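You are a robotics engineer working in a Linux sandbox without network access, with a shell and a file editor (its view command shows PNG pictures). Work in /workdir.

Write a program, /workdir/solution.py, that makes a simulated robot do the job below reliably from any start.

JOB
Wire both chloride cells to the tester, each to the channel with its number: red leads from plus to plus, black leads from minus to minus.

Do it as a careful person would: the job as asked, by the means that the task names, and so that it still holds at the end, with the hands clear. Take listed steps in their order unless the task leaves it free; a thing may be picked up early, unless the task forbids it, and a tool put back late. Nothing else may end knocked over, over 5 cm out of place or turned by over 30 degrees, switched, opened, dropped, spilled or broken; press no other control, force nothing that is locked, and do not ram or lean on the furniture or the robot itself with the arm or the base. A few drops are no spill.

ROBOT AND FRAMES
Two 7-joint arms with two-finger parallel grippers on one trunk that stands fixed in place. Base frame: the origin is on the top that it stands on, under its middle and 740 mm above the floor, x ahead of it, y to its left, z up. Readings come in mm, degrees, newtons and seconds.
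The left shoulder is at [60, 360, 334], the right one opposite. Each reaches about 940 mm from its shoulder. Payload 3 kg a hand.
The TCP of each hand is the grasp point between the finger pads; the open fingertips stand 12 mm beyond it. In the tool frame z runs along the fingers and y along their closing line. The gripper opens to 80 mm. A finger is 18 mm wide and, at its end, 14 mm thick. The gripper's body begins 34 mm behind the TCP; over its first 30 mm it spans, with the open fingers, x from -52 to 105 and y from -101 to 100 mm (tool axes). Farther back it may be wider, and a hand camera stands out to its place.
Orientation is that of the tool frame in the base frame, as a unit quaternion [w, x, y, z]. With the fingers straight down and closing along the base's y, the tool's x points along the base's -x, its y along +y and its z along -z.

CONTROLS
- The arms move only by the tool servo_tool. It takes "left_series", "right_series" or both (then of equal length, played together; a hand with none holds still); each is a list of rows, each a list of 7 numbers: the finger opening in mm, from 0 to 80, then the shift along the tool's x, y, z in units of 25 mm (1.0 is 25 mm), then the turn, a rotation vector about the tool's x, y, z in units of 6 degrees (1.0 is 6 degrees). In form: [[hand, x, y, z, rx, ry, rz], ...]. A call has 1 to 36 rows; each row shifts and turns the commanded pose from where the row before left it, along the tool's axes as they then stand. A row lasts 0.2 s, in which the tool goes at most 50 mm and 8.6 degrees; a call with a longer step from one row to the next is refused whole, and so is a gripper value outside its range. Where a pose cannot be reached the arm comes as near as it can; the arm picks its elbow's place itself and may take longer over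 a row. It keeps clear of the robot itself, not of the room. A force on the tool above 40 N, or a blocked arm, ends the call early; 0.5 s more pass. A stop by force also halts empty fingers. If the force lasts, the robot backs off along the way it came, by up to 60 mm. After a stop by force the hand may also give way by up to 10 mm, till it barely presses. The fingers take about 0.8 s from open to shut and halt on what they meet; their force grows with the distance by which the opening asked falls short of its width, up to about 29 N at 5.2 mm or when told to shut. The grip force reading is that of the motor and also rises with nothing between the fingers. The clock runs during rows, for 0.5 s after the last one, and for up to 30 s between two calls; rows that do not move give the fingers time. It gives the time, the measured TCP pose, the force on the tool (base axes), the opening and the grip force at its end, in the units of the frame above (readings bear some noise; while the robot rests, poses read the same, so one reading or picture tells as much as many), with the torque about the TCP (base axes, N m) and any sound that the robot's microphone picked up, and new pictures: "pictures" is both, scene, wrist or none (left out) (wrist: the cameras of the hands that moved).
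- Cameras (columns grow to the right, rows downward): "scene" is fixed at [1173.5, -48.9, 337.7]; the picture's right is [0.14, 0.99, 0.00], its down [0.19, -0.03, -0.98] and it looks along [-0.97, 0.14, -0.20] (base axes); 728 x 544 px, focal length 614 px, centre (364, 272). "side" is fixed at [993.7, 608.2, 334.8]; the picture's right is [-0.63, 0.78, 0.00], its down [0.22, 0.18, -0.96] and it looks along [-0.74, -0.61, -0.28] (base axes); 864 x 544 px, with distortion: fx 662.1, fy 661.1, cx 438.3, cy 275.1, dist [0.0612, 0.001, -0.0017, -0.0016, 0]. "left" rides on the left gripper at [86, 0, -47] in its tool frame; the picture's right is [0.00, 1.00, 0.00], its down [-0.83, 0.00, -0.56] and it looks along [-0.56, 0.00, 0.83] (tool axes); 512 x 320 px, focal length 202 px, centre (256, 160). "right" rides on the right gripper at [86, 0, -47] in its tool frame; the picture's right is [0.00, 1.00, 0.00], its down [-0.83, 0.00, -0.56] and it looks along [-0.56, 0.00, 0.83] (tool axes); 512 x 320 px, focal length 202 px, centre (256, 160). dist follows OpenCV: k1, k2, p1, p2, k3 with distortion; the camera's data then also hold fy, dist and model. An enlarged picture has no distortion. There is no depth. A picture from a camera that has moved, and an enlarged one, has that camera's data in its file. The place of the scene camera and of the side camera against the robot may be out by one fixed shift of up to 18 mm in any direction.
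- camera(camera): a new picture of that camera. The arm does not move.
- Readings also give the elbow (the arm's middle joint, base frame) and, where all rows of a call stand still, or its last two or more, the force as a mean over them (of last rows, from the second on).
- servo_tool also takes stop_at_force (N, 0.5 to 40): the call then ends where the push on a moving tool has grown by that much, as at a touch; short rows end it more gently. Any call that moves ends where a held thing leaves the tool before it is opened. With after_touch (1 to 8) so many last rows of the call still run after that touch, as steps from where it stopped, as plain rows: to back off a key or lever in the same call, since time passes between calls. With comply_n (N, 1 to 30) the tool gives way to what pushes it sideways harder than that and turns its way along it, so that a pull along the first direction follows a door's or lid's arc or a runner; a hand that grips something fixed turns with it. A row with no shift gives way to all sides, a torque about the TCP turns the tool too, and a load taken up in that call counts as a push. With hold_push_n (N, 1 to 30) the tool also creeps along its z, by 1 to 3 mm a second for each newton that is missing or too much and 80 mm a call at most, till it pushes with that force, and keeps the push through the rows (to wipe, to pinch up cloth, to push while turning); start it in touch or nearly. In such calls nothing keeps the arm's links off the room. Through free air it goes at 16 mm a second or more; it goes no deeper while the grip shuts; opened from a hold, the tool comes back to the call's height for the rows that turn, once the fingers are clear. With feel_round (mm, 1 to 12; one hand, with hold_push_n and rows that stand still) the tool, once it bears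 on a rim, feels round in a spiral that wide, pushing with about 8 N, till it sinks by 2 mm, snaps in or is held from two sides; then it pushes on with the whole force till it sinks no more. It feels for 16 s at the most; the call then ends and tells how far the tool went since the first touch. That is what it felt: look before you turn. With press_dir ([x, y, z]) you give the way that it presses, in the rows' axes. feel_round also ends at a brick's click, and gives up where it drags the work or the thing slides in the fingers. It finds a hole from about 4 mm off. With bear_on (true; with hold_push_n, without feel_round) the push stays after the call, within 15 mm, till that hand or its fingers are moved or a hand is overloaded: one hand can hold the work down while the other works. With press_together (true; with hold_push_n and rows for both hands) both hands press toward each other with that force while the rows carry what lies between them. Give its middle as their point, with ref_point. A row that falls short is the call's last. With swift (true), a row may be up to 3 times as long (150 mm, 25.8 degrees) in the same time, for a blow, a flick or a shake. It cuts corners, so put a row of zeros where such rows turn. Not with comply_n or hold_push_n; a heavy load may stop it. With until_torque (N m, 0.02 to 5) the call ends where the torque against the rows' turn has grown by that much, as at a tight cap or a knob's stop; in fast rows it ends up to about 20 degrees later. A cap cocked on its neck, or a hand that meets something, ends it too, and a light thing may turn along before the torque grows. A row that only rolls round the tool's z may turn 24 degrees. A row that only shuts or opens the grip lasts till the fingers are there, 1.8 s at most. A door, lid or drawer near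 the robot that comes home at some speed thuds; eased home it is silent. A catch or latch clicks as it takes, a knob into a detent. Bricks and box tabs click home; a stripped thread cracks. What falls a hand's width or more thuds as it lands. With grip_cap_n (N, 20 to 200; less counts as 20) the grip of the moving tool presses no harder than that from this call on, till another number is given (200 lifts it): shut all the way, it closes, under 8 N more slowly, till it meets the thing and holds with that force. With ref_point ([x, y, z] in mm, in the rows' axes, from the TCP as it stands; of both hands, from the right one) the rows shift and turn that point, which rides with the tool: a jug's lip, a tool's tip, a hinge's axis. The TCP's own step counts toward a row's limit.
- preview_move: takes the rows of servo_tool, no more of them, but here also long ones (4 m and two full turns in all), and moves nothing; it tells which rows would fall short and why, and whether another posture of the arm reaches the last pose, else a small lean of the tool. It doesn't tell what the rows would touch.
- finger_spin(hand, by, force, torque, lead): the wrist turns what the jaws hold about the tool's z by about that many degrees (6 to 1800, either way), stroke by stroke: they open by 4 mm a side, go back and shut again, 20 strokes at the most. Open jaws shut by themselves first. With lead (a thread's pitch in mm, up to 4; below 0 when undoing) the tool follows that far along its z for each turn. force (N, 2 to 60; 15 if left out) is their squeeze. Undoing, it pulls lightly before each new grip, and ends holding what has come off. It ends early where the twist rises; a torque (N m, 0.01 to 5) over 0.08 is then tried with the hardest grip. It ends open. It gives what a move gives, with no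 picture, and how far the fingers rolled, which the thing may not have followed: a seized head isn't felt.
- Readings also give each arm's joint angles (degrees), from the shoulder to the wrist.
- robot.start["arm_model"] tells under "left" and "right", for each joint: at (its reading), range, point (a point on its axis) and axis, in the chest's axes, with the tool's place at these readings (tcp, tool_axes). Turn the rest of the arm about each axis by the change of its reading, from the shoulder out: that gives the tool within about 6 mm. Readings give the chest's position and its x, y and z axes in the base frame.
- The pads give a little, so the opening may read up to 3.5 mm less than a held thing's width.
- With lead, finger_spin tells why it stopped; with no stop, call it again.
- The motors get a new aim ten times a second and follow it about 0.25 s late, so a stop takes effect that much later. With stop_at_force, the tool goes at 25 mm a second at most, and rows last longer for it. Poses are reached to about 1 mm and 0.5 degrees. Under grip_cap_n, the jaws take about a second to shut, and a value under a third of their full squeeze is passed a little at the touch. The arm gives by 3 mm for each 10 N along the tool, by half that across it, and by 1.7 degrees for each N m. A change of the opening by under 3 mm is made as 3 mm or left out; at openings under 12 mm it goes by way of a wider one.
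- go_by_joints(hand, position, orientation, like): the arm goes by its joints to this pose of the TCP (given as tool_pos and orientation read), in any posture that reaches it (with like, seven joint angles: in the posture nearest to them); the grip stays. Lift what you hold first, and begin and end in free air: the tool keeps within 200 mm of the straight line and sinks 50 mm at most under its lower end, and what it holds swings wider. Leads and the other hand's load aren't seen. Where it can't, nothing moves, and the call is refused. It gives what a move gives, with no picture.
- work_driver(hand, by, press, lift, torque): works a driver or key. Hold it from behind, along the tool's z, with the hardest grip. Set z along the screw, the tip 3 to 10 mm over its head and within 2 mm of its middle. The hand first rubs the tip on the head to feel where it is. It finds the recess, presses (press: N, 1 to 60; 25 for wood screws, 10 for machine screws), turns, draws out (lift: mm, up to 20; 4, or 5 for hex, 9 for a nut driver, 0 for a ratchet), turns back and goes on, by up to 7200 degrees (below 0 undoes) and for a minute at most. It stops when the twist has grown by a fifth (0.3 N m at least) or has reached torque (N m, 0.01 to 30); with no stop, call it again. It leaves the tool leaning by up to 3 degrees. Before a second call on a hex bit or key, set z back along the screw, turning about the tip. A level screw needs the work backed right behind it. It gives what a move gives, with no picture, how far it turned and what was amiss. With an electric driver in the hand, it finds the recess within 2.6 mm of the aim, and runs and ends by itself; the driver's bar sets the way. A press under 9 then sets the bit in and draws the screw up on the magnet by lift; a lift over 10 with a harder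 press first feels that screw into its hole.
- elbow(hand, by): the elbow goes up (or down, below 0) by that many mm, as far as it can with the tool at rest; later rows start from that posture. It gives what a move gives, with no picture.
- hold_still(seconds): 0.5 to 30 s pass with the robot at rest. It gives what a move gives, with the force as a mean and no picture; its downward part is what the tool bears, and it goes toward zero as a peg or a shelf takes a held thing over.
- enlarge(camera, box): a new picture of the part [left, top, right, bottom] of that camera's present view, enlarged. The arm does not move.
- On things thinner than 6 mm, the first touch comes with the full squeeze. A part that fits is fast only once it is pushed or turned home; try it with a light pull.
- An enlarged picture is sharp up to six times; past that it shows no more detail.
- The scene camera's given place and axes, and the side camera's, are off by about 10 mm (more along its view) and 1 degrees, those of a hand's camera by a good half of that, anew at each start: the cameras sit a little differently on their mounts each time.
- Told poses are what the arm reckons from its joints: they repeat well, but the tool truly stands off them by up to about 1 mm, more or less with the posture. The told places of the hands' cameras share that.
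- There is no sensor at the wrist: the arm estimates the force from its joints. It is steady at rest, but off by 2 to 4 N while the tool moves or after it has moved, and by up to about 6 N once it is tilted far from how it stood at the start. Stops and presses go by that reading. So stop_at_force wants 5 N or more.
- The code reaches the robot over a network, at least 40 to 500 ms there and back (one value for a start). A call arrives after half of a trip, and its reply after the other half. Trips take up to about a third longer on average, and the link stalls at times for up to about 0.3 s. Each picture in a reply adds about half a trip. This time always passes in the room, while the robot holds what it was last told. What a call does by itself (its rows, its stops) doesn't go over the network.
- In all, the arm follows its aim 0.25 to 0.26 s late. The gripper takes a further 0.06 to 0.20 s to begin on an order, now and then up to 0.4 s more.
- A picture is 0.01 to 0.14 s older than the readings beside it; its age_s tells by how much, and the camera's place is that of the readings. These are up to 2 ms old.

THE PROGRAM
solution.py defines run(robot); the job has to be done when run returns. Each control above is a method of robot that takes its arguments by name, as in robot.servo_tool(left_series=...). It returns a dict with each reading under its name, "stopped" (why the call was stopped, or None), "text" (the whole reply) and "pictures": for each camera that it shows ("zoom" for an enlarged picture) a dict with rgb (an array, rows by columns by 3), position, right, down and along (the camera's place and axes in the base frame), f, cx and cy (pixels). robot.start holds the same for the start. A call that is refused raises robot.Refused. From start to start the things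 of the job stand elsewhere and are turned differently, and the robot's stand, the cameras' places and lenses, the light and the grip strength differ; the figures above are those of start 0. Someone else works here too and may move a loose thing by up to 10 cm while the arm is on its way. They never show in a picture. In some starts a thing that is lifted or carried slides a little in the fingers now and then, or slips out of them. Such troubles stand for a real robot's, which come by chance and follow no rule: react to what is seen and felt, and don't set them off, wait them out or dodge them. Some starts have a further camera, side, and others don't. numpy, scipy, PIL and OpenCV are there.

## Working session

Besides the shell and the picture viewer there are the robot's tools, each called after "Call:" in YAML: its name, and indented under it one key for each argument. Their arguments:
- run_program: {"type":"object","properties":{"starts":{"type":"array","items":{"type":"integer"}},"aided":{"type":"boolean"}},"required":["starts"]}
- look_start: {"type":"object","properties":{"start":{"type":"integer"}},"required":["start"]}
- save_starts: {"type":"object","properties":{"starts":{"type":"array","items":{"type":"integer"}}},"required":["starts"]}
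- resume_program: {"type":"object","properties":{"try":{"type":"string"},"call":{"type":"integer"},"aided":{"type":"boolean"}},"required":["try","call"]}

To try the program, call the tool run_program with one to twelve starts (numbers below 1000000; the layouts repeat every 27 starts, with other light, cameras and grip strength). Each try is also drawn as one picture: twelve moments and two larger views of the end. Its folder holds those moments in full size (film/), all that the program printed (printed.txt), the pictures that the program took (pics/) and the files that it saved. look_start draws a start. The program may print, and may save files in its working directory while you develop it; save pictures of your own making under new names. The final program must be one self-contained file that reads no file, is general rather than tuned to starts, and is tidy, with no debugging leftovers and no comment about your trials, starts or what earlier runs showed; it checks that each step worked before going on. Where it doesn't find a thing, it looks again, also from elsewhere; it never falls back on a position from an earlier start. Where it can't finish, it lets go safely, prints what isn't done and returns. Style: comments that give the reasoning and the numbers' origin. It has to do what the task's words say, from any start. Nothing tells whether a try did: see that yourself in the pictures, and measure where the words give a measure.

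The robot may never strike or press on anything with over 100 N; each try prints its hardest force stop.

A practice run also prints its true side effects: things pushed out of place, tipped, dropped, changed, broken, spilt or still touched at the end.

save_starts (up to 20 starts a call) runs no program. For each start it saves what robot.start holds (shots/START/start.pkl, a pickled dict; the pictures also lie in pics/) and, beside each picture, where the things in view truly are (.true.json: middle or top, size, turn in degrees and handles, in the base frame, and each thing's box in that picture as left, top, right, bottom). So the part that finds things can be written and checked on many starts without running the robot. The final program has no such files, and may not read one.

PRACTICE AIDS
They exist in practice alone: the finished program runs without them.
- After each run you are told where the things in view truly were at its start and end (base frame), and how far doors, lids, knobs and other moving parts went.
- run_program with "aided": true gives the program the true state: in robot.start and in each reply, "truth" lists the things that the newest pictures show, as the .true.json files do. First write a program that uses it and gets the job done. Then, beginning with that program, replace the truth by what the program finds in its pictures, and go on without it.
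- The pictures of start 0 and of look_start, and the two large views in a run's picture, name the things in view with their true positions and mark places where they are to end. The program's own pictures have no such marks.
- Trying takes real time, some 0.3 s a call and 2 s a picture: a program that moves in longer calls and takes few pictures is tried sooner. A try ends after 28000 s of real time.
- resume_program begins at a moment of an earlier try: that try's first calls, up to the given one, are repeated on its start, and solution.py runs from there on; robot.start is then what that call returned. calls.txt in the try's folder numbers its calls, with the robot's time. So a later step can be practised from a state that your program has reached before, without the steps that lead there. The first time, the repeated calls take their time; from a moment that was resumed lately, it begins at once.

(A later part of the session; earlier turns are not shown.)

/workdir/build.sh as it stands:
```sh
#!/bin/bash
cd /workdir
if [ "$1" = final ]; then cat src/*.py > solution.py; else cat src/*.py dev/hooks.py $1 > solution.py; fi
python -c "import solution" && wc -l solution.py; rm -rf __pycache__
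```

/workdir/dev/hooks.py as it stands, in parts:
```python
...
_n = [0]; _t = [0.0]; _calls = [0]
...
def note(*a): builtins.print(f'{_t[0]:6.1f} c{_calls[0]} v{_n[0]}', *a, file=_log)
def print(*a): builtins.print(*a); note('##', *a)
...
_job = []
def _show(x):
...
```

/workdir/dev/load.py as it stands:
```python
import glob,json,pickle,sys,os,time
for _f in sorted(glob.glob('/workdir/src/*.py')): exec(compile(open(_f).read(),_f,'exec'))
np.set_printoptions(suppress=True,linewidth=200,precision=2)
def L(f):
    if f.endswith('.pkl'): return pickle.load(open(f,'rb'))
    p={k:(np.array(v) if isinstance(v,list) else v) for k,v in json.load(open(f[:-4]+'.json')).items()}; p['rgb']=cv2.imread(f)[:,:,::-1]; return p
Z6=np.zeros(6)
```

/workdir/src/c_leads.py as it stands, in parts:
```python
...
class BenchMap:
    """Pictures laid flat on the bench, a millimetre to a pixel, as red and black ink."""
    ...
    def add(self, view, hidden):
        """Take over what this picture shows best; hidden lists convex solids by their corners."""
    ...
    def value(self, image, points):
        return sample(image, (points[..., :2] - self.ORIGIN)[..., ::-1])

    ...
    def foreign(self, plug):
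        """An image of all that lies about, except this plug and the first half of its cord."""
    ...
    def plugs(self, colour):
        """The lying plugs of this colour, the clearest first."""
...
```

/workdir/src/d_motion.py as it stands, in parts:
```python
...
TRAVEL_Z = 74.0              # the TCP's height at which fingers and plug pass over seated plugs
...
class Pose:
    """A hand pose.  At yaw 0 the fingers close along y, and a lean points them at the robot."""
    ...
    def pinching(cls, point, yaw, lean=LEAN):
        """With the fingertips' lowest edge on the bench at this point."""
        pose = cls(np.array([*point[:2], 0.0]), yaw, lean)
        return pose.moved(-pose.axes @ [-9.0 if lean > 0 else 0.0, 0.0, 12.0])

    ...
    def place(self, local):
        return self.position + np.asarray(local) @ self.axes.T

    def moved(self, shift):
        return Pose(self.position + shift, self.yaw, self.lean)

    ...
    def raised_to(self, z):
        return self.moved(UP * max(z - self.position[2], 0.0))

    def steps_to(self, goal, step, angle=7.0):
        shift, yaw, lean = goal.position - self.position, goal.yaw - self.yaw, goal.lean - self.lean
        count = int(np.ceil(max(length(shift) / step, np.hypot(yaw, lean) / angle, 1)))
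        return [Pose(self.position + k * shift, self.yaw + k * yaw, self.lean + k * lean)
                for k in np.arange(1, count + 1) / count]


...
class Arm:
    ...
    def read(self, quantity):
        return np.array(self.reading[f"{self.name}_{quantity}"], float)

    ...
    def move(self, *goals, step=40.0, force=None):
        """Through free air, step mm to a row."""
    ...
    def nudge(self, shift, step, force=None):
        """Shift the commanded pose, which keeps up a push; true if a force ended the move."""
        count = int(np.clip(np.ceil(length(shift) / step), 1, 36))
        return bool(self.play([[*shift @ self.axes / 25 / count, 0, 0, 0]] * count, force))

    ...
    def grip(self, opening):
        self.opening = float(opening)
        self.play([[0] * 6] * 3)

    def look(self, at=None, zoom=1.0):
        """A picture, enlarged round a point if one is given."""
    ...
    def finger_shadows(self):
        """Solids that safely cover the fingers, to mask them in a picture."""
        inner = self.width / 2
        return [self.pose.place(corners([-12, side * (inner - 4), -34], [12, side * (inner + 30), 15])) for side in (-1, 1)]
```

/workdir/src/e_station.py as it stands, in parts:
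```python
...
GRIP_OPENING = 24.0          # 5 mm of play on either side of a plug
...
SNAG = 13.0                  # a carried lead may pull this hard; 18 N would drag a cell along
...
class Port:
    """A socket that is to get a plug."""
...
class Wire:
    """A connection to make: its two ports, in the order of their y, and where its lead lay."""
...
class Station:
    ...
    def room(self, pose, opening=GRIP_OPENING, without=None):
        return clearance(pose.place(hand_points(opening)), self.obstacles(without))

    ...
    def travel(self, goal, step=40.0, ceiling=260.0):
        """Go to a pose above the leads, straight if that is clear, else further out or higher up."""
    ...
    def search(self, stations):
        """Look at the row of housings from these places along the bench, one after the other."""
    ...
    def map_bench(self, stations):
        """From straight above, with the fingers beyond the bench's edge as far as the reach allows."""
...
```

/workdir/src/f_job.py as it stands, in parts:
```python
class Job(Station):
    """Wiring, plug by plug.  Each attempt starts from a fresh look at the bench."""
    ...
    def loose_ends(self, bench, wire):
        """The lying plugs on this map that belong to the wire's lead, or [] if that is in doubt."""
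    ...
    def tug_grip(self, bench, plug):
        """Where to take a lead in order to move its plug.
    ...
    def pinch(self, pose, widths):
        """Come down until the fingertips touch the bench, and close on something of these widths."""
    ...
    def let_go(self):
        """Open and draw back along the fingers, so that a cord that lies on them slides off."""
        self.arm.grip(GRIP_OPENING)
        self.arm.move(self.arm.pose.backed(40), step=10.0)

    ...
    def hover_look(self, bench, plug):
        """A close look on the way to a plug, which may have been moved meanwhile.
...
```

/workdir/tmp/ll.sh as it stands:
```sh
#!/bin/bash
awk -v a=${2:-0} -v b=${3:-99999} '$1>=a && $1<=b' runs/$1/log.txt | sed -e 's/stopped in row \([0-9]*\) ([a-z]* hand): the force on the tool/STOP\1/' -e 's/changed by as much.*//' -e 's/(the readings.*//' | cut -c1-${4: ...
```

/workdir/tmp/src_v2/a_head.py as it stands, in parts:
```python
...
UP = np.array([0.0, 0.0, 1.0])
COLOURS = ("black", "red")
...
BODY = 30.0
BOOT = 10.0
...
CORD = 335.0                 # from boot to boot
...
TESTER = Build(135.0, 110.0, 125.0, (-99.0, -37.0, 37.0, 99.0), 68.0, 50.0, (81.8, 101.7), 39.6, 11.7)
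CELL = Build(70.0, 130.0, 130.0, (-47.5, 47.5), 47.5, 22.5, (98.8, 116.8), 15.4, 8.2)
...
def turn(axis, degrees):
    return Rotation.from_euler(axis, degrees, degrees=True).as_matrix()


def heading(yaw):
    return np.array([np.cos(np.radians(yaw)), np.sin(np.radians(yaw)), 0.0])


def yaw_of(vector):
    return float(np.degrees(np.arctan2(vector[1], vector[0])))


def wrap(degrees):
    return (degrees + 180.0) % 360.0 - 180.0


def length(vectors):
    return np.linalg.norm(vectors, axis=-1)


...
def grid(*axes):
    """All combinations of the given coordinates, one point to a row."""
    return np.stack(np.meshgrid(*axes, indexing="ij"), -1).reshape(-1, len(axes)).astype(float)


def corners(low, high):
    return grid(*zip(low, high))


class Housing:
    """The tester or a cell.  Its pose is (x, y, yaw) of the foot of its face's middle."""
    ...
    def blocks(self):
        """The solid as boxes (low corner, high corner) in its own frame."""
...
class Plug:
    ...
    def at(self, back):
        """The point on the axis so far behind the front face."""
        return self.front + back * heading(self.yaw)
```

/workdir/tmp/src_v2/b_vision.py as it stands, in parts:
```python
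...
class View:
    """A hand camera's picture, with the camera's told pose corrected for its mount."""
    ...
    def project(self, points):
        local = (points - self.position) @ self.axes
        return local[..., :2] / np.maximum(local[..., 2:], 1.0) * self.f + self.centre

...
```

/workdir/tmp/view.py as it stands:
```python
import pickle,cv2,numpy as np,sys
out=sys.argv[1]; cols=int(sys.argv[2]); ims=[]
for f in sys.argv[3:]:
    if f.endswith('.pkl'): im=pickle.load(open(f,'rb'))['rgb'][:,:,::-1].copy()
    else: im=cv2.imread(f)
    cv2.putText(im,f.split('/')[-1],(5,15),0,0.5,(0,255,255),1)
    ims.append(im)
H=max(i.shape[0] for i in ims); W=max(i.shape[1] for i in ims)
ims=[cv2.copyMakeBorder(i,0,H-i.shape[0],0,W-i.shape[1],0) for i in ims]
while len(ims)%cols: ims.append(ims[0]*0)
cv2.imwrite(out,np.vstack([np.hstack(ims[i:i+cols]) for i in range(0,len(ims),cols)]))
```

```bash
cd /workdir && cat > dev/mkresume.py <<'E'
"""mkresume.py RUN CALL: writes dev/restore.py, which rebuilds the Job's state at that call."""
import sys,re,glob,pickle,numpy as np
run,call=sys.argv[1],int(sys.argv[2])
lines=[l for l in open(f'runs/{run}/log.txt') if int(l.split()[1][1:])<=call]
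vmax=int(lines[-1].split()[2][1:])
mounts={}; arm=None
side={}
for l in lines:
    m=re.search(r' v(\d+)      ([lr]) ',l)
    if m: arm=m[2]; side[int(m[1])+1]=arm
for f in sorted(glob.glob(f'runs/{run}/v*.pkl')):
    n=int(f.split('/v')[1][:3])
    if n>vmax: break
    p=pickle.load(open(f,'rb')); mounts[side.get(n,arm)]=p['mount'].tolist(); H=[(bool(t),h.tolist()) for t,h in p['housings']]
seated=sorted({m[1] for l in lines for m in [re.search(r'(?:confirm|inspect) \[(.*?)\] -> (None|-?[01]\.)',l)] if m and not ('inspect' in l and m[2]=='None')})
spots={}
for l in lines:
    m=re.search(r'find_lead \[Wire\((.*?)\)\] -> .*?Plug\(. \[(.*?)\]',l)
    if m: spots[m[1]]=[float(x) for x in m[2].split()]+[6.5]
w=[l for l in lines if re.search(r'      [lr] ',l) and ' w' in l][-1]
open('dev/restore.py','w').write(f'''
def restore(robot):
    job = Job(robot); _job.append(job); _calls[0] = {call}
    robot.start.setdefault("pictures", {{}})
    for a in job.arms:
        a.mount = np.array({mounts}[a.name[0]])
        robot.start["pictures"][a.name] = robot.camera(camera=a.name)["pictures"][a.name]
        a.opening = 80.0 if a.width > 70 else GRIP_OPENING
    job.arm = job.arms[{int(arm=="l")}]
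    hs = [Housing(TESTER if t else CELL, p) for t, p in {H}]
    job.tester, job.cells = hs[0], sorted(hs[1:], key=lambda h: h.pose[1])
    for number, cell, side in zip((1, 2), job.cells, (-1, 1)):
        for index, (colour, pole) in enumerate(zip(COLOURS, ("minus", "plus"))):
            ports = [Port(f"cell {{number}} {{pole}}", cell, index), Port(f"channel {{number}} {{pole}}", job.tester, index + 1 + side)]
            job.wires.append(Wire(colour, sorted(ports, key=lambda port: port.plug().front[1])))
    for port in job.ports: port.seated = port.name in {seated}
    for w in job.wires: w.spot = np.array({spots}.get(w.ports[0].name, w.middle))
    return job
''')
print(open('dev/restore.py').read()[-700:])
E
python dev/mkresume.py 020_start29 165
cat > tmp/x1.py <<'E'

def run(robot):
    job = restore(robot)
    red, black = job.wires[1], job.wires[2]
    bench = job.map_bench([-150])
    plug = job.loose_ends(bench, red)[0]
    pose, back, flip, pull = job.tug_grip(bench, plug)
    job.pinch(pose, (2, 25))
    arm = job.arm
    A = red.seated[0].plug().at(BODY + BOOT); B = black.seated[0].plug().at(BODY + BOOT)
    slack = CORD - (back - BODY - BOOT)
    goal = A + (slack - 40) * heading(-62); goal[2] = 0
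    note('anchors', A, B, goal, length(goal - B), CORD + back)
    end = Pose.pinching(goal, pose.yaw, pose.lean)
    arm.move(arm.pose.raised_to(TRAVEL_Z), step=10.0, force=SNAG)
    start = arm.pose
    try:
        for p in start.steps_to(end.raised_to(TRAVEL_Z), 50.0):
            arm.move(p, step=10.0, force=SNAG)
            arm.look()
            pickle.dump(dict(rgb=robot.camera(camera="scene")["pictures"]["scene"]["rgb"]), open(f"s{_n[0]:03d}.pkl", "wb"))
    except Trouble as t: print(t)
    arm.nudge((end.position[2] + 2 - arm.pose.position[2]) * UP, 3.0, force=6)
    job.let_go()
    job.map_bench([-350, -100])
E
cat dev/restore.py tmp/x1.py > tmp/x.py; ./build.sh tmp/x.py
```

```text
1])
    for number, cell, side in zip((1, 2), job.cells, (-1, 1)):
        for index, (colour, pole) in enumerate(zip(COLOURS, ("minus", "plus"))):
            ports = [Port(f"cell {number} {pole}", cell, index), Port(f"channel {number} {pole}", job.tester, index + 1 + side)]
            job.wires.append(Wire(colour, sorted(ports, key=lambda port: port.plug().front[1])))
    for port in job.ports: port.seated = port.name in ['cell 1 minus', 'cell 1 plus', 'cell 2 minus', 'channel 1 minus']
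    for w in job.wires: w.spot = np.array({'cell 1 minus': [378.4, -326.3, 6.5], 'cell 1 plus': [448.4, -158.7, 6.5], 'channel 2 minus': [479.4, -29.5, 6.5]}.get(w.ports[0].name, w.middle))
    return job

1703 solution.py
```

Call:
resume_program:
  try: "020_start29"
  call: 165
  aided: true

```text
start 29: the program ran to its end; ended at 332 s after 22 calls; force stops 0; side effects: none; picture: runs/021_start29/film.png
truly, at the start (base frame, mm): black lead middle [514.0, -317.0, 3.0]; black plug middle [457.0, -426.0, 7.0], turned 122.0 degrees; black plug middle [391.0, -321.0, 7.0], turned 122.0 degrees; red lead middle [538.0, -86.0, 4.0]; red plug middle [468.0, -188.0, 7.0], turned 118.0 degrees; red plug middle [421.0, -83.0, 7.0], turned 121.0 degrees; black lead middle [525.0, 26.0, 3.0]; black plug middle [421.0, -25.0, 7.0], turned 82.0 degrees; black plug middle [419.0, 96.0, 7.0], turned 84.0 degrees; red lead middle [518.0, 262.0, 3.0]; red plug middle [410.0, 205.0, 7.0], turned 88.0 degrees; red plug middle [415.0, 328.0, 7.0], turned 88.0 degrees; chloride cell middle [257.0, 220.0, 72.0], turned 71.0 degrees
truly, at the end (base frame, mm): black lead middle [414.0, -259.0, 24.0]; black plug middle [318.0, -366.0, 45.0], turned 91.0 degrees; black plug middle [326.0, -149.0, 45.0], turned 90.0 degrees; red lead middle [418.0, -202.0, 19.0]; red plug middle [317.0, -271.0, 45.0], turned 91.0 degrees; red plug middle [369.0, -227.0, 7.0], turned -72.0 degrees; black lead middle [397.0, -49.0, 19.0]; black plug middle [399.0, -227.0, 9.0], turned 143.0 degrees; black plug middle [307.0, 117.0, 45.0], turned 53.0 degrees; red lead middle [518.0, 262.0, 3.0]; red plug middle [410.0, 205.0, 7.0], turned 88.0 degrees; red plug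 middle [415.0, 328.0, 7.0], turned 88.0 degrees; chloride cell middle [241.0, -321.0, 72.0], turned 91.0 degrees
the right hand was stopped: stopped in row 3 (right hand): the force on the tool changed by as much as was asked; the commanded pose now lies on the row's line, as far along as the tool got
```

```bash
cd /workdir && R=runs/021_start29; tmp/ll.sh 021_start29 0 999 200; ls $R; python tmp/view.py tmp/o.png 3 $R/v*.pkl
```

```text
 300.7 c166 v0      r move<travel<map_bench 4 [ 562.3 -149.   241.6] y-0.0 l36.0 w79.6 F [ 0.4 -0.8  0.8]  
 300.7 c167 v1 loose_ends [map[7], Wire(cell 1 plus), [Plug(r [ 375.9 -167.8] 72 s0.98)]]
 300.7 c167 v1 tug_grip [map[7], Plug(r [ 375.9 -167.8] 72 s0.98)] -> [Pose([ 392.1 -120.    15. ] y46 l40), 50.0, 0, [31. 56.  0.]]
 304.6 c168 v1      r move<travel<pinch 13 [ 392.3 -119.    24.6] y45.7 l39.9 w24.1 F [-0.9  0.1  1.5]  
 306.6 c169 v1      r nudge<pinch 7 [ 392.4 -119.6   15.1] y45.8 l39.8 w24.0 F [-0.8  0.3  2.4] STOP7 
 308.1 c170 v1      r grip<pinch 3 [ 392.4 -120.5   15.2] y45.8 l39.8 w3.4 F [-1.3  0.4  2.5]  
 308.1 c170 v1 pinch [Pose([ 392.1 -120.    15. ] y46 l40), [2, 25]] -> None
 308.1 c170 v1 anchors [ 346.1 -270.5   45. ] [357.3 155.6  45. ] [ 479.9 -522.1    0. ] 690.2134040083397 385.0
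 311.0 c171 v1      r move<run<<module> 6 [ 392.4 -119.9   74.2] y45.8 l39.7 w3.2 F [-0.6  1.   0.4]  
 313.4 c172 v1      r move<run<<module> 5 [ 402.1 -161.6   74.6] y45.8 l39.9 w3.4 F [-3.3  9.9  0.2]  
 316.1 c174 v2      r move<run<<module> 5 [ 411.1 -208.    73.4] y45.9 l40.0 w3.2 F [-4.3 12.9 -0.1]  
 317.7 c176 v3      r move<run<<module> 5 [ 411.5 -211.3   74.5] y46.6 l39.6 w3.2 F [-4.  14.5 -0.7] STOP3 
 317.7 c176 v3 ## the right hand was stopped: STOP3 
 322.3 c177 v3      r nudge<run<<module> 20 [ 412.1 -211.    18.6] y46.2 l39.7 w3.2 F [-4.7 15.4  4.2]  
 325.2 c178 v3      r grip<let_go<run 3 [ 412.  -205.4   20.5] y46.5 l39.4 w24.2 F [-1.1  0.7  2.9]  
 326.6 c179 v3      r move<let_go<run 4 [ 430.2 -197.6   47.4] y45.9 l39.9 w24.2 F [-1.3  0.2  0.6]  
 329.0 c180 v3      r move<travel<map_bench 9 [ 561.9 -101.5  242.2] y-0.1 l35.9 w79.7 F [ 0.2 -0.8  0.8]  
 331.8 c182 v4      r move<travel<map_bench 9 [ 561.6 -349.7  241.3] y-0.0 l35.9 w79.7 F [ 0.  -1.6  1.2]  
calls.txt
film
film.png
log.txt
m001.png
pics
printed.txt
s002.pkl
s003.pkl
solution.py
v001_map_bench.pkl
v002_run.pkl
v003_run.pkl
v004_map_bench.pkl
v005_map_bench.pkl
```

View /workdir/tmp/o.png

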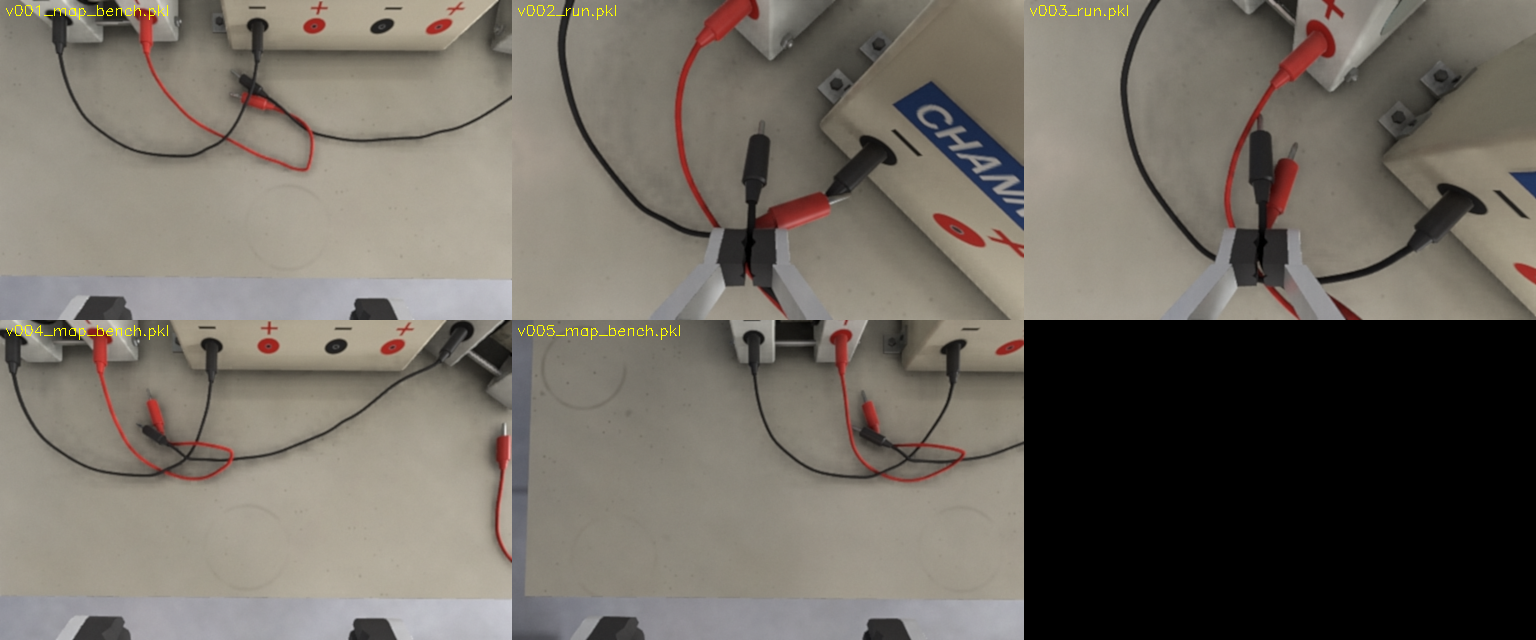

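```bash
cd /workdir && python dev/mkresume.py 020_start29 120 >/dev/null; sed -n 118,123p runs/020_start29/calls.txt
cat > tmp/x1.py <<'E'

def run(robot):
    job = restore(robot); arm = job.arm
    bench = job.map_bench([-100])
    plug = min(bench.plugs("black"), key=lambda p: length(p.front[:2] - [390, -40]))
    plug, _ = job.hover_look(bench, plug)
    low = min(bench.plugs("red"), key=lambda p: length(p.front[:2] - [390, -56]))
    note(_show([plug, low]))
    pose = Pose.pinching(plug.at(-12) + 2 * heading(plug.yaw + 90), plug.yaw, 35.0)
    note('room', job.room(pose, 12))
    arm.opening = 12.0
    job.travel(pose.moved(14 * UP), step=25.0)
    arm.look(plug.front, 2.0)
    arm.nudge(pose.position - 6 * UP - arm.pose.position, 2.5, force=6)
    arm.grip(0)
    arm.look(plug.front, 2.0)
    up = arm.pose.moved(30 * UP)
    arm.move(up, step=10.0, force=SNAG); arm.look()
    goal = Pose.pinching(low.at(0) + 65 * heading(low.yaw - 90) + [25, 0, 0], 10.0, 35.0)
    mid = up.steps_to(goal.moved(30 * UP), 10.0)
    arm.move(mid[len(mid) // 2], step=10.0, force=SNAG); arm.look()
    arm.move(mid[-1], step=10.0, force=SNAG); arm.look()
    arm.nudge(goal.position + 2 * UP - arm.pose.position, 3.0, force=6)
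    job.let_go()
    arm.look()
    job.map_bench([-100])
E
cat dev/restore.py tmp/x1.py > tmp/x.py; ./build.sh tmp/x.py
```

```text
118 199.0 s servo_tool
119 199.1 s enlarge
120 202.0 s servo_tool
121 202.1 s enlarge
122 206.6 s servo_tool
123 208.6 s servo_tool
1704 solution.py
```

Call:
resume_program:
  try: "020_start29"
  call: 120
  aided: true

```text
start 29: the program ran to its end; ended at 228 s after 23 calls; force stops 0; side effects: none; picture: runs/022_start29/film.png
truly, at the start (base frame, mm): black lead middle [514.0, -317.0, 3.0]; black plug middle [457.0, -426.0, 7.0], turned 122.0 degrees; black plug middle [391.0, -321.0, 7.0], turned 122.0 degrees; red lead middle [538.0, -86.0, 4.0]; red plug middle [468.0, -188.0, 7.0], turned 118.0 degrees; red plug middle [421.0, -83.0, 7.0], turned 121.0 degrees; black lead middle [525.0, 26.0, 3.0]; black plug middle [421.0, -25.0, 7.0], turned 82.0 degrees; black plug middle [419.0, 96.0, 7.0], turned 84.0 degrees; red lead middle [518.0, 262.0, 3.0]; red plug middle [410.0, 205.0, 7.0], turned 88.0 degrees; red plug middle [415.0, 328.0, 7.0], turned 88.0 degrees; chloride cell middle [257.0, 220.0, 72.0], turned 71.0 degrees
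truly, at the end (base frame, mm): black lead middle [416.0, -260.0, 29.0]; black plug middle [318.0, -366.0, 45.0], turned 91.0 degrees; black plug middle [326.0, -149.0, 45.0], turned 90.0 degrees; red lead middle [453.0, -196.0, 14.0]; red plug middle [316.0, -271.0, 45.0], turned 91.0 degrees; red plug middle [421.0, -50.0, 7.0], turned 47.0 degrees; black lead middle [513.0, -27.0, 3.0]; black plug middle [410.0, -112.0, 7.0], turned 96.0 degrees; black plug middle [422.0, 95.0, 7.0], turned 55.0 degrees; red lead middle [518.0, 262.0, 3.0]; red plug middle [410.0, 205.0, 7.0], turned 88.0 degrees; red plug middle [415.0, 328.0, 7.0], turned 88.0 degrees; chloride cell middle [241.0, -321.0, 72.0], turned 91.0 degrees; chloride cell middle [257.0, 220.0, 72.0], turned 71.0 degrees
```

```bash
cd /workdir && R=runs/022_start29; tmp/ll.sh 022_start29 0 999 200; python tmp/view.py tmp/o.png 3 $R/v*.pkl
```

```text
 204.4 c121 v0      r move<travel<map_bench 8 [ 562.  -101.5  241.5] y0.0 l35.9 w79.4 F [-0.5 -1.6  0.5]  
 207.2 c123 v1      r move<travel<hover_look 9 [426.  -60.2  90.3] y-42.1 l40.0 w79.4 F [ 0.5 -2.9  1.7]  
 207.2 c124 v2 hover_look [map[], Plug(b [407.4 -43.5] -42 s0.82)] -> [Plug(b [406.  -44.5] -41 s1.00), True]
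 207.2 c124 v2 [Plug(b [406.  -44.5] -41 s1.00), Plug(r [386.8 -55.4] -24 s1.00)]
 207.2 c124 v2 room 8.818055693235316
 209.9 c125 v2      r move<travel<run 5 [398.1 -34.6  28.6] y-41.5 l35.1 w12.1 F [ 0.8 -2.6  2.4]  
 212.0 c127 v3      r nudge<run<<module> 8 [398.2 -34.3  17.8] y-41.6 l35.1 w12.1 F [ 0.5 -2.7  2.3] STOP7 
 213.4 c128 v3      r grip<run<<module> 3 [398.2 -34.3  17.8] y-41.6 l35.1 w2.6 F [ 0.1 -2.7  2.4]  
 215.2 c130 v4      r move<run<<module> 3 [397.3 -34.7  47.8] y-41.5 l35.2 w2.6 F [ 0.  -2.6  0.1]  
 217.7 c132 v5      r move<run<<module> 5 [391.9 -79.5  46.8] y-13.0 l35.2 w2.6 F [ 0.4 -2.   0.8]  
 219.8 c134 v6      r move<run<<module> 4 [ 384.6 -114.7   44.8] y9.8 l34.8 w2.6 F [-0.5 -1.   1.3]  
 222.8 c136 v7      r nudge<run<<module> 10 [ 384.8 -114.3   17.7] y10.1 l34.6 w2.6 F [ 0.5 -0.8  2.6] STOP10 
 224.3 c137 v7      r grip<let_go<run 3 [ 384.8 -114.2   17.6] y10.1 l34.6 w23.6 F [ 0.7 -0.6  2. ]  
 225.8 c138 v7      r move<let_go<run 4 [ 407.  -110.7   50.9] y10.1 l34.5 w23.6 F [0.1 0.2 0.5]  
 228.0 c140 v8      r move<travel<map_bench 8 [562.9 -99.7 240.2] y0.1 l36.2 w80.0 F [-0.5 -1.9  1.3]  
```

View /workdir/tmp/o.png

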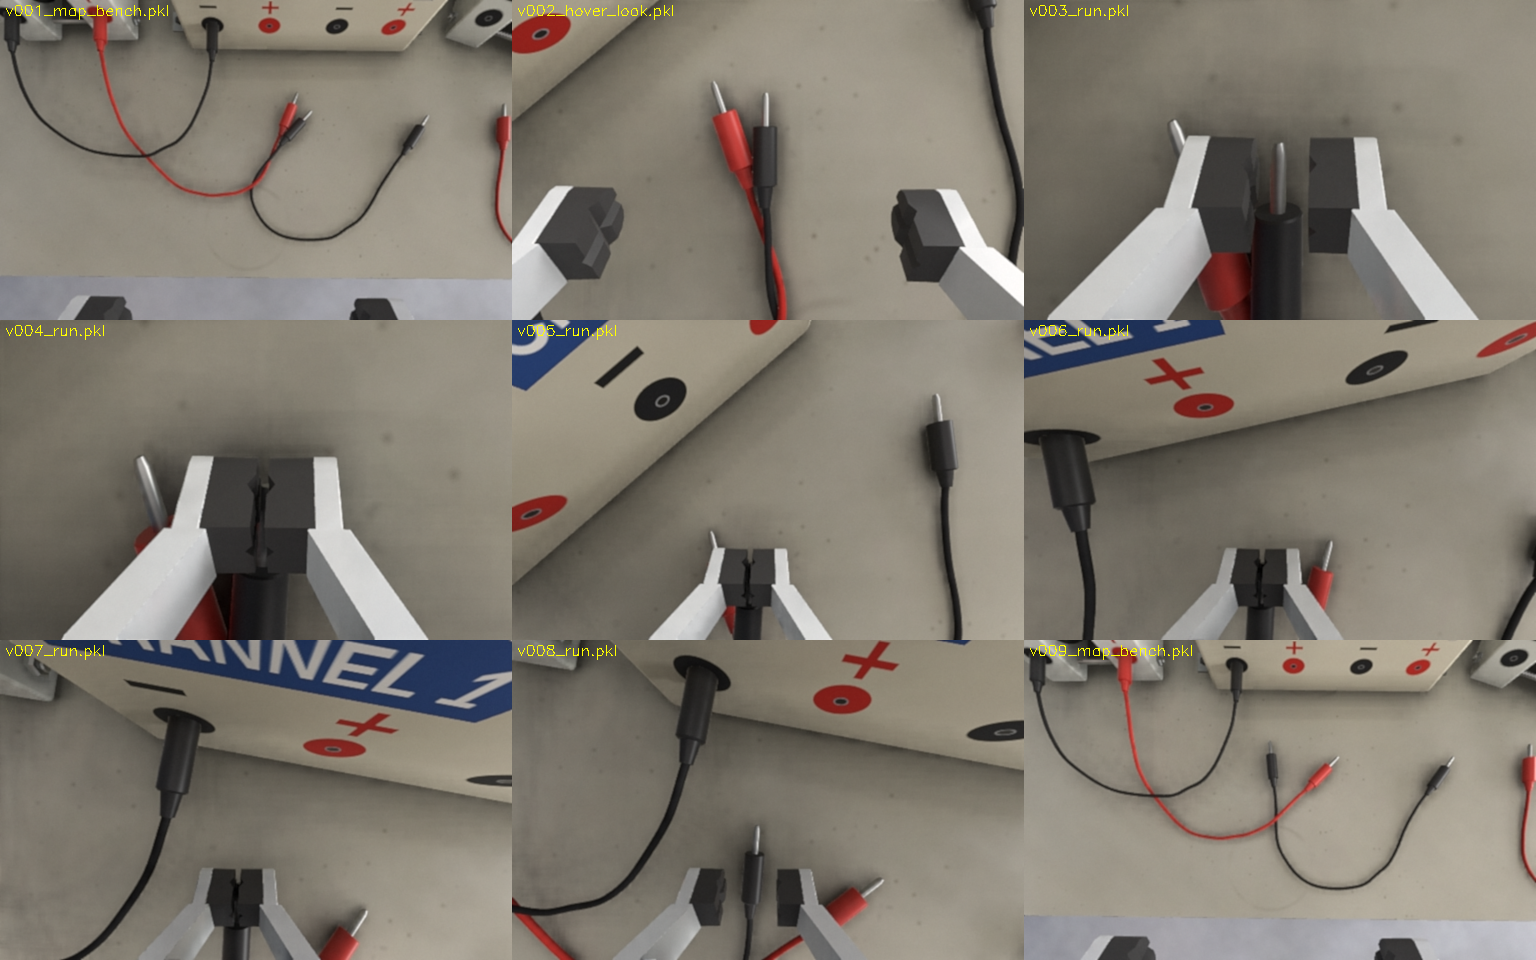

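```bash
cd /workdir && cat > dev/bench.py <<'E'
exec(open('/workdir/dev/load.py').read())
class FakeArm(Arm):
    def __init__(s,p): s.p=p
    pose=property(lambda s: Pose(s.p['tool'], wrap(yaw_of(s.p['axes'][:,1])-90), float(np.degrees(np.arctan2(s.p['axes'][2,0],-s.p['axes'][2,2])))))
    width=property(lambda s: s.p['width'])
def bench_of(run,*ns):
    b=BenchMap()
    for n in ns:
        p=L(glob.glob(f'/workdir/runs/{run}/v{n:03d}_*.pkl')[0]); v=View(p,p['mount'])
        hs=[Housing(TESTER if t else CELL,q) for t,q in p['housings']]
        hid=FakeArm(p).finger_shadows()+[h.place(corners(np.array(lo)-2,np.array(hi)+2)) for h in hs for lo,hi in h.blocks()]
        b.add(v,hid)
    return b
def paint(b):
    im=np.full((*b.SIZE,3),255.); im-=b.ink['black'][...,None]*255; im-=b.ink['red'][...,None]*[255,255,0]
    return (im.clip(0,255)*(.8+.2*b.seen[...,None])).astype(np.uint8)
def crop(im,b,pt,r=90,k=3):
    i,j=(np.array(pt[:2])-b.ORIGIN).astype(int); im=cv2.copyMakeBorder(im,r,r,r,r,0)
    return cv2.resize(im[i:i+2*r,j:j+2*r],None,fx=k,fy=k,interpolation=cv2.INTER_NEAREST)
E
cat > tmp/t1.py <<'E'
exec(open('dev/bench.py').read())
ims=[]
for run,ns,pl in (('020_start28',(46,47),Plug('red',np.array([548.7,-106.6,6.5]),126)),('020_start28',(34,35),Plug('red',np.array([386.8,-80.9,6.5]),-162)),('020_start28',(51,52),Plug('red',np.array([522.1,-5.5,6.5]),134))):
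    b=bench_of(run,*ns)
    for c in COLOURS: print([(c,p.front[:2],p.yaw,round(p.score,2)) for p in b.plugs(c)])
    f=b.foreign(pl)
    raw=L(glob.glob(f'runs/{run}/v{ns[-1]:03d}_*.pkl')[0])['rgb'][:,:,::-1]
    ims.append(np.hstack([crop(paint(b),b,pl.front,80,2),crop(cv2.cvtColor((255-255*f).astype(np.uint8),8),b,pl.front,80,2),raw]))
cv2.imwrite('tmp/o.png',np.vstack(ims))
E
python tmp/t1.py; for s in 6 15 19 31 32 34; do echo == $s; grep -E '##|tug_grip' runs/020_start$s/log.txt | cut -c1-190; done
```

```text
[('black', array([367.5, 210.5]), 0.0, np.float64(0.92)), ('black', array([477.17, 191.38]), 168.0, np.float64(0.76))]
[('red', array([ 549.32, -107.64]), 126.0, np.float64(1.0))]
[('black', array([363.83, 217.62]), -12.0, np.float64(0.98)), ('black', array([335.58, -85.07]), 6.0, np.float64(0.89))]
[('red', array([485.58, 240.07]), -6.0, np.float64(1.0)), ('red', array([359.51, 110.  ]), -30.0, np.float64(0.96)), ('red', array([386.77, -80.86]), -162.0, np.float64(0.8))]
[('black', array([363.83, 217.62]), -12.0, np.float64(0.96))]
[('red', array([522.54,  -6.65]), 132.0, np.float64(1.0)), ('red', array([483.58, 240.07]), -6.0, np.float64(1.0))]
== 6
 194.1 c114 v37 ## connect: the plug is not where it was seen
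 203.2 c120 v40 ## connect: the plug is not where it was seen
 213.3 c126 v43 ## connect: the plug is not where it was seen
 241.4 c141 v50 ## connect: the plug is not where it was seen
 278.0 c158 v57 tug_grip [map[2, 28, 28, 28], Plug(b [454.4 -34.7] -36 s0.88)] -> [Pose([504.7 -89.1  14.4] y-80 l20), 80.0, 0, [ 16.2 -96.7   0. ]]
 307.0 c166 v57 ## connect: the right hand was stopped: stopped in row 7 (right hand): the force on the tool changed by as much as was asked; the commanded pose now lies on the row's line, a
 316.9 c172 v60 tug_grip [map[7, 19, 32, 36], Plug(r [400.5 -35.1] -43 s1.00)] -> [Pose([ 471.4 -100.9   14.4] y-3 l20), 100.0, 0, [ 73.4 -48.5   0. ]]
 352.7 c184 v62 tug_grip [map[2, 19, 21], Plug(b [513.4 -74.2] 78 s0.93)] -> [Pose([527.4  -9.7  14.4] y81 l20), 70.0, 0, [14.5 86.8  0. ]]
 731.4 c398 v121 ## Both cells are wired to their channels.
== 15
 101.7 c48 v19 ## connect: the right hand fell short of its goal
 230.7 c119 v31 ## connect: the pin does not find the hole
 240.2 c125 v34 tug_grip [map[3, 36, 54, 56], Plug(b [499.2 -35.4] -89 s1.00)] -> [Pose([497.1 -39.7  14.4] y-59 l20), 8, 0, [ 0. -0.  0.]]
 626.7 c336 v96 ## Both cells are wired to their channels.
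== 19
 178.4 c108 v33 ## connect: the right hand was stopped: stopped in row 3 (right hand): the held thing left the tool; the commanded pose is now the measured one
 498.0 c309 v90 ## Both cells are wired to their channels.
== 31
 384.7 c196 v54 ## connect: the right hand was stopped: stopped in row 3 (right hand): the held thing left the tool; the commanded pose is now the measured one
 501.7 c255 v70 tug_grip [map[], Plug(b [489.9   2.9] -63 s1.00)] -> [Pose([511.3 -37.9  14.4] y-65 l20), 50.0, 0, [ 15.1 -32.7   0. ]]
 531.0 c267 v72 tug_grip [map[], Plug(b [454.  -49.1] -37 s1.00)] -> [Pose([490.7 -77.   14.4] y-37 l20), 50.0, 0, [ 20.7 -15.8   0. ]]
 560.0 c279 v74 tug_grip [map[], Plug(b [519.4  -3.8] -41 s1.00)] -> [Pose([523.   -5.4  14.4] y-56 l20), 8, 0, [ 0. -0.  0.]]
 721.7 c362 v103 ## Both cells are wired to their channels.
== 32
 186.8 c111 v35 tug_grip [map[1, 3, 12, 13], Plug(b [ 462.2 -197.5] 35 s1.00)] -> [Pose([ 531.4 -146.5   14.4] y47 l20), 90.0, 0, [0. 0. 0.]]
 281.4 c161 v44 ## connect: the right hand was stopped: stopped in row 5 (right hand): the held thing left the tool; the commanded pose is now the measured one
 289.9 c167 v47 tug_grip [map[3], Plug(r [447.9  50.8] -72 s1.00)] -> [Pose([462.1   7.   14.4] y-72 l20), 50.0, 0, [ 14.2 -43.7   0. ]]
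 408.9 c232 v63 tug_grip [map[], Plug(r [450.5 269.8] 5 s1.00)] -> [Pose([496.4 273.7  14.4] y5 l20), 50.0, 0, [55.8  4.8  0. ]]
 593.4 c342 v98 ## Both cells are wired to their channels.
== 34
 198.0 c116 v39 ## connect: the plug is not where it was seen
 233.1 c133 v46 tug_grip [map[2, 5, 11, 12], Plug(b [ 403.4 -219.1] 8 s1.00)] -> [Pose([ 417.  -217.2   14.4] y8 l20), 18, 0, [35.7  5.   0. ]]
 488.8 c282 v84 tug_grip [map[], Plug(r [375.  273.8] -43 s1.00)] -> [Pose([412.2 238.5  15. ] y-43 l40), 50.0, 0, [ 11.6 -11.    0. ]]
 585.6 c341 v106 ## Both cells are wired to their channels.
```

View /workdir/tmp/o.png

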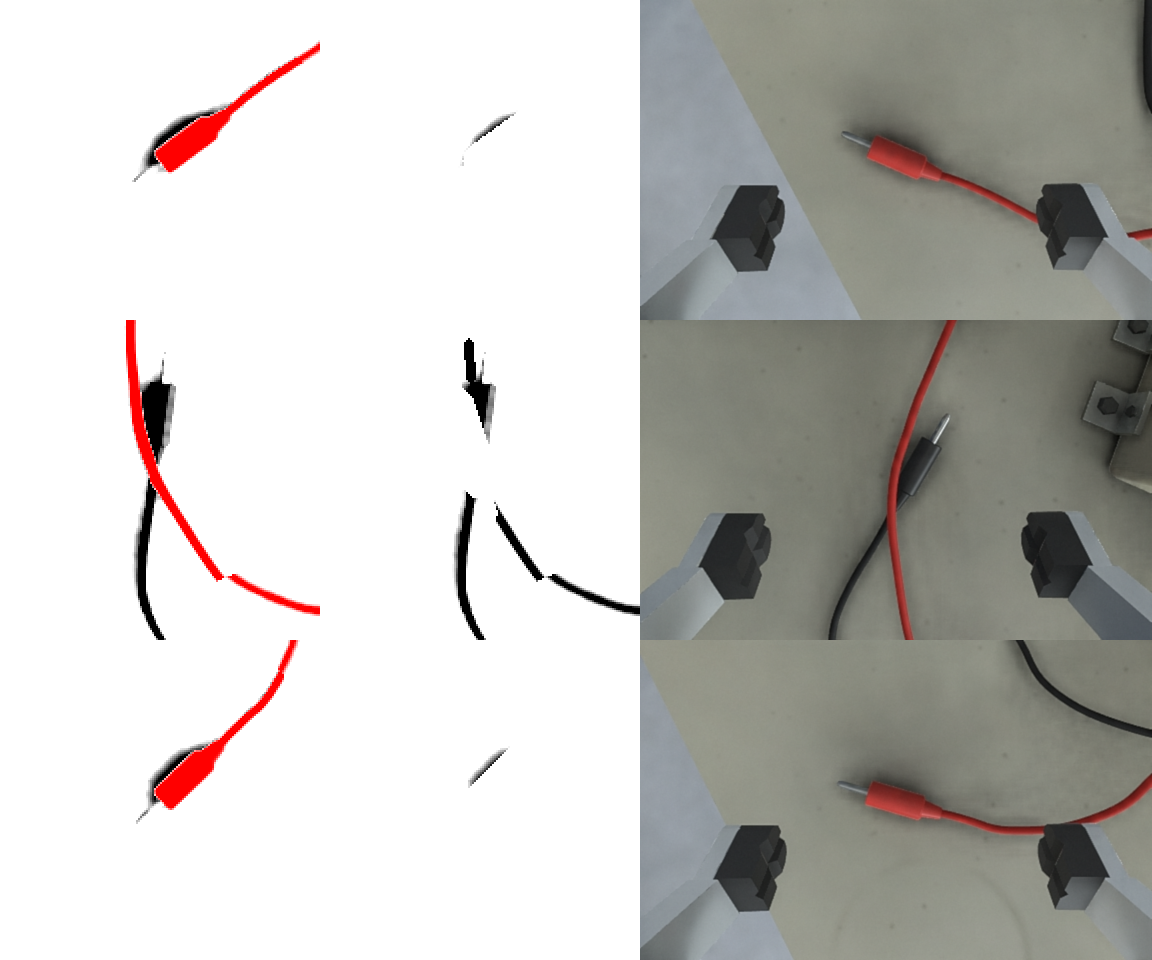

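```bash
cd /workdir && nproc && cat > tmp/t2.py <<'E'
exec(open('dev/bench.py').read())
from multiprocessing import Pool
cv2.setNumThreads(1)
def one(f):
    run=f.split('/')[1]; n=int(f.split('/v')[1][:3])
    b=bench_of(run,n); p=L(f); v=b.views[0]; out=[]
    for c in COLOURS:
        for pl in b.plugs(c):
            px=v.project(pl.at(15)); s=v.f/length(pl.front-v.position)
            M=np.array([[1/(1.3/s),0,px[0]-50*s/1.3],[0,1/(1.3/s),px[1]-50*s/1.3]])
            im=cv2.warpAffine(v.rgb.astype(np.uint8),M,(100,100),flags=cv2.WARP_INVERSE_MAP|cv2.INTER_CUBIC)
            R=turn('z',pl.yaw)[:2,:2]
            pts=pl.at(15)[:2]+grid(np.arange(-40,41),np.arange(-14,15))@R.T
            out.append(dict(run=run,n=n,c=c,front=pl.front,yaw=pl.yaw,score=pl.score,im=im,patch=b.value(b.ink[c],pts).reshape(81,29).astype(np.float16),seen=b.value(b.seen,pts).reshape(81,29).astype(np.float16)))
    return out
fs=sorted(f for f in glob.glob('runs/0[12]*/v*_map_bench.pkl') if 18<=int(f[5:8])<=20)
print(len(fs))
with Pool(os.cpu_count()) as P: R=sum(P.map(one,fs,8),[])
pickle.dump(R,open('tmp/cands.pkl','wb'))
print(len(R),np.histogram([r['score'] for r in R],[.76,.78,.8,.82,.84,.86,.88,.9,.95,1.01])[0])
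E
time python tmp/t2.py; tmp/ll.sh 020_start15 55 104 170 | tail -22
```

```text
2
717
2638 [ 281  145  122   54   42   40   54  292 1608]
  58.0 c34 v15      l move<travel<map_bench 8 [562.   40.  242.8] y-0.1 l36.1 w79.9 F [-0.3  1.3  1.6]  
  62.6 c36 v16      l move<travel<park 16 [429.8 559.6 289.3] y0.2 l39.8 w79.9 F [-0.1  0.4  0.4]  
  66.0 c37 v16      r move<travel<map_bench 13 [ 561.3 -180.1  241.2] y0.1 l35.9 w79.9 F [ 1.6 -1.4 -0.1]  
  70.5 c39 v17      r move<travel<face_view 9 [360.8 -14.1 142.4] y27.1 l57.5 w79.9 F [-0.1  0.2 -0.5]  
  70.5 c40 v18 relocate [H[238.6 -76.1  27.2]] -> None
  72.4 c41 v18      r move<travel<face_view 3 [359.8 -14.1 142.1] y26.9 l58.4 w79.9 F [0.5 0.3 0.8]  
  72.4 c42 v19 relocate [H[238.8 -76.   27. ]] -> None
  88.3 c43 v19      r move<travel<drag 10 [234.  -25.6 157.5] y26.9 l35.1 w62.0 F [ 0.1 -0.1  0.4]  
  90.5 c44 v19      r nudge<drag 7 [216.8 -33.2 128.8] y27.0 l35.1 w62.0 F [-0.2  0.5  1.1]  
  92.5 c45 v19      r grip<drag 3 [217.  -33.4 128.7] y27.0 l35.1 w44.9 F [-0.2  0.3  1.1]  
  97.5 c46 v19      r move<drag 21 [253.7 -96.8 134.6] y0.0 l34.7 w44.9 F [17.2 13.7 10. ]  
 100.2 c47 v19      r grip<drag 3 [254.8 -95.7 132.9] y-0.1 l34.8 w62.0 F [-0.2 -0.9 -0.6]  
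 101.7 c48 v19      r move<drag 4 [ 270.4 -101.8  165.5] y0.4 l34.7 w62.0 F [-0.3 -0.7 -0.7]  
 101.7 c48 v19 drag [H[238.8 -75.7  27.1], H[ 245.9 -149.2    0.1]] !! the right hand fell short of its goal
 101.7 c48 v19 ## connect: the right hand fell short of its goal
 103.7 c49 v19      r move<travel<face_view 6 [ 389.5 -145.   141.7] y-0.2 l58.3 w62.0 F [ 0.4 -1.3  1.2]  
 103.7 c50 v20 relocate [H[ 254.7 -144.3    0. ]] -> None
real	1m41.973s
user	3m5.344s
sys	0m15.730s
```

```bash
cd /workdir && cat > tmp/t3.py <<'E'
import pickle,numpy as np,cv2
R=pickle.load(open('tmp/cands.pkl','rb'))
for r in R:
    P=r['patch'].astype(float)
    # thinnest of the two flanks, best 12 mm stretch of the body
    fl=np.minimum(P[:,14-5],P[:,14+5])[26:55]
    r['m']=np.convolve(fl,np.ones(14)/14,'valid').max()
    r['w']=np.median(P[28:53,5:24].sum(1))
lo=[r for r in R if r['score']<.9]
hi=[r for r in R if r['score']>=.9]
print(np.percentile([r['m'] for r in hi],[0,.5,1,2,5,50]),np.percentile([r['w'] for r in hi],[0,.5,1,2,5,50,95,99]))
print(np.histogram([r['m'] for r in lo],np.arange(0,1.01,.1))[0])
rng=np.random.default_rng(0)
sel=[lo[i] for i in rng.choice(len(lo),170,False)]
sel.sort(key=lambda r:r['score'])
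ims=[]
for r in sel:
    im=r['im'][:,:,::-1].copy(); cv2.putText(im,f"{r['c'][0]}{r['score']*100:.0f} m{r['m']*100:.0f}",(1,11),0,.4,(0,255,255),1); ims.append(im)
cv2.imwrite('tmp/o.png',np.vstack([np.hstack(ims[i:i+17]) for i in range(0,170,17)]))
E
python tmp/t3.py
```

```text
[0.22850473 0.39688599 0.42631391 0.50235212 0.61492746 0.99033901] [ 9.51273835 10.38569366 10.62201653 10.9007399  11.60178223 13.62450981
 18.10450439 18.79640137]
[247  64  47  45  40  47  58  51  46  93]
```

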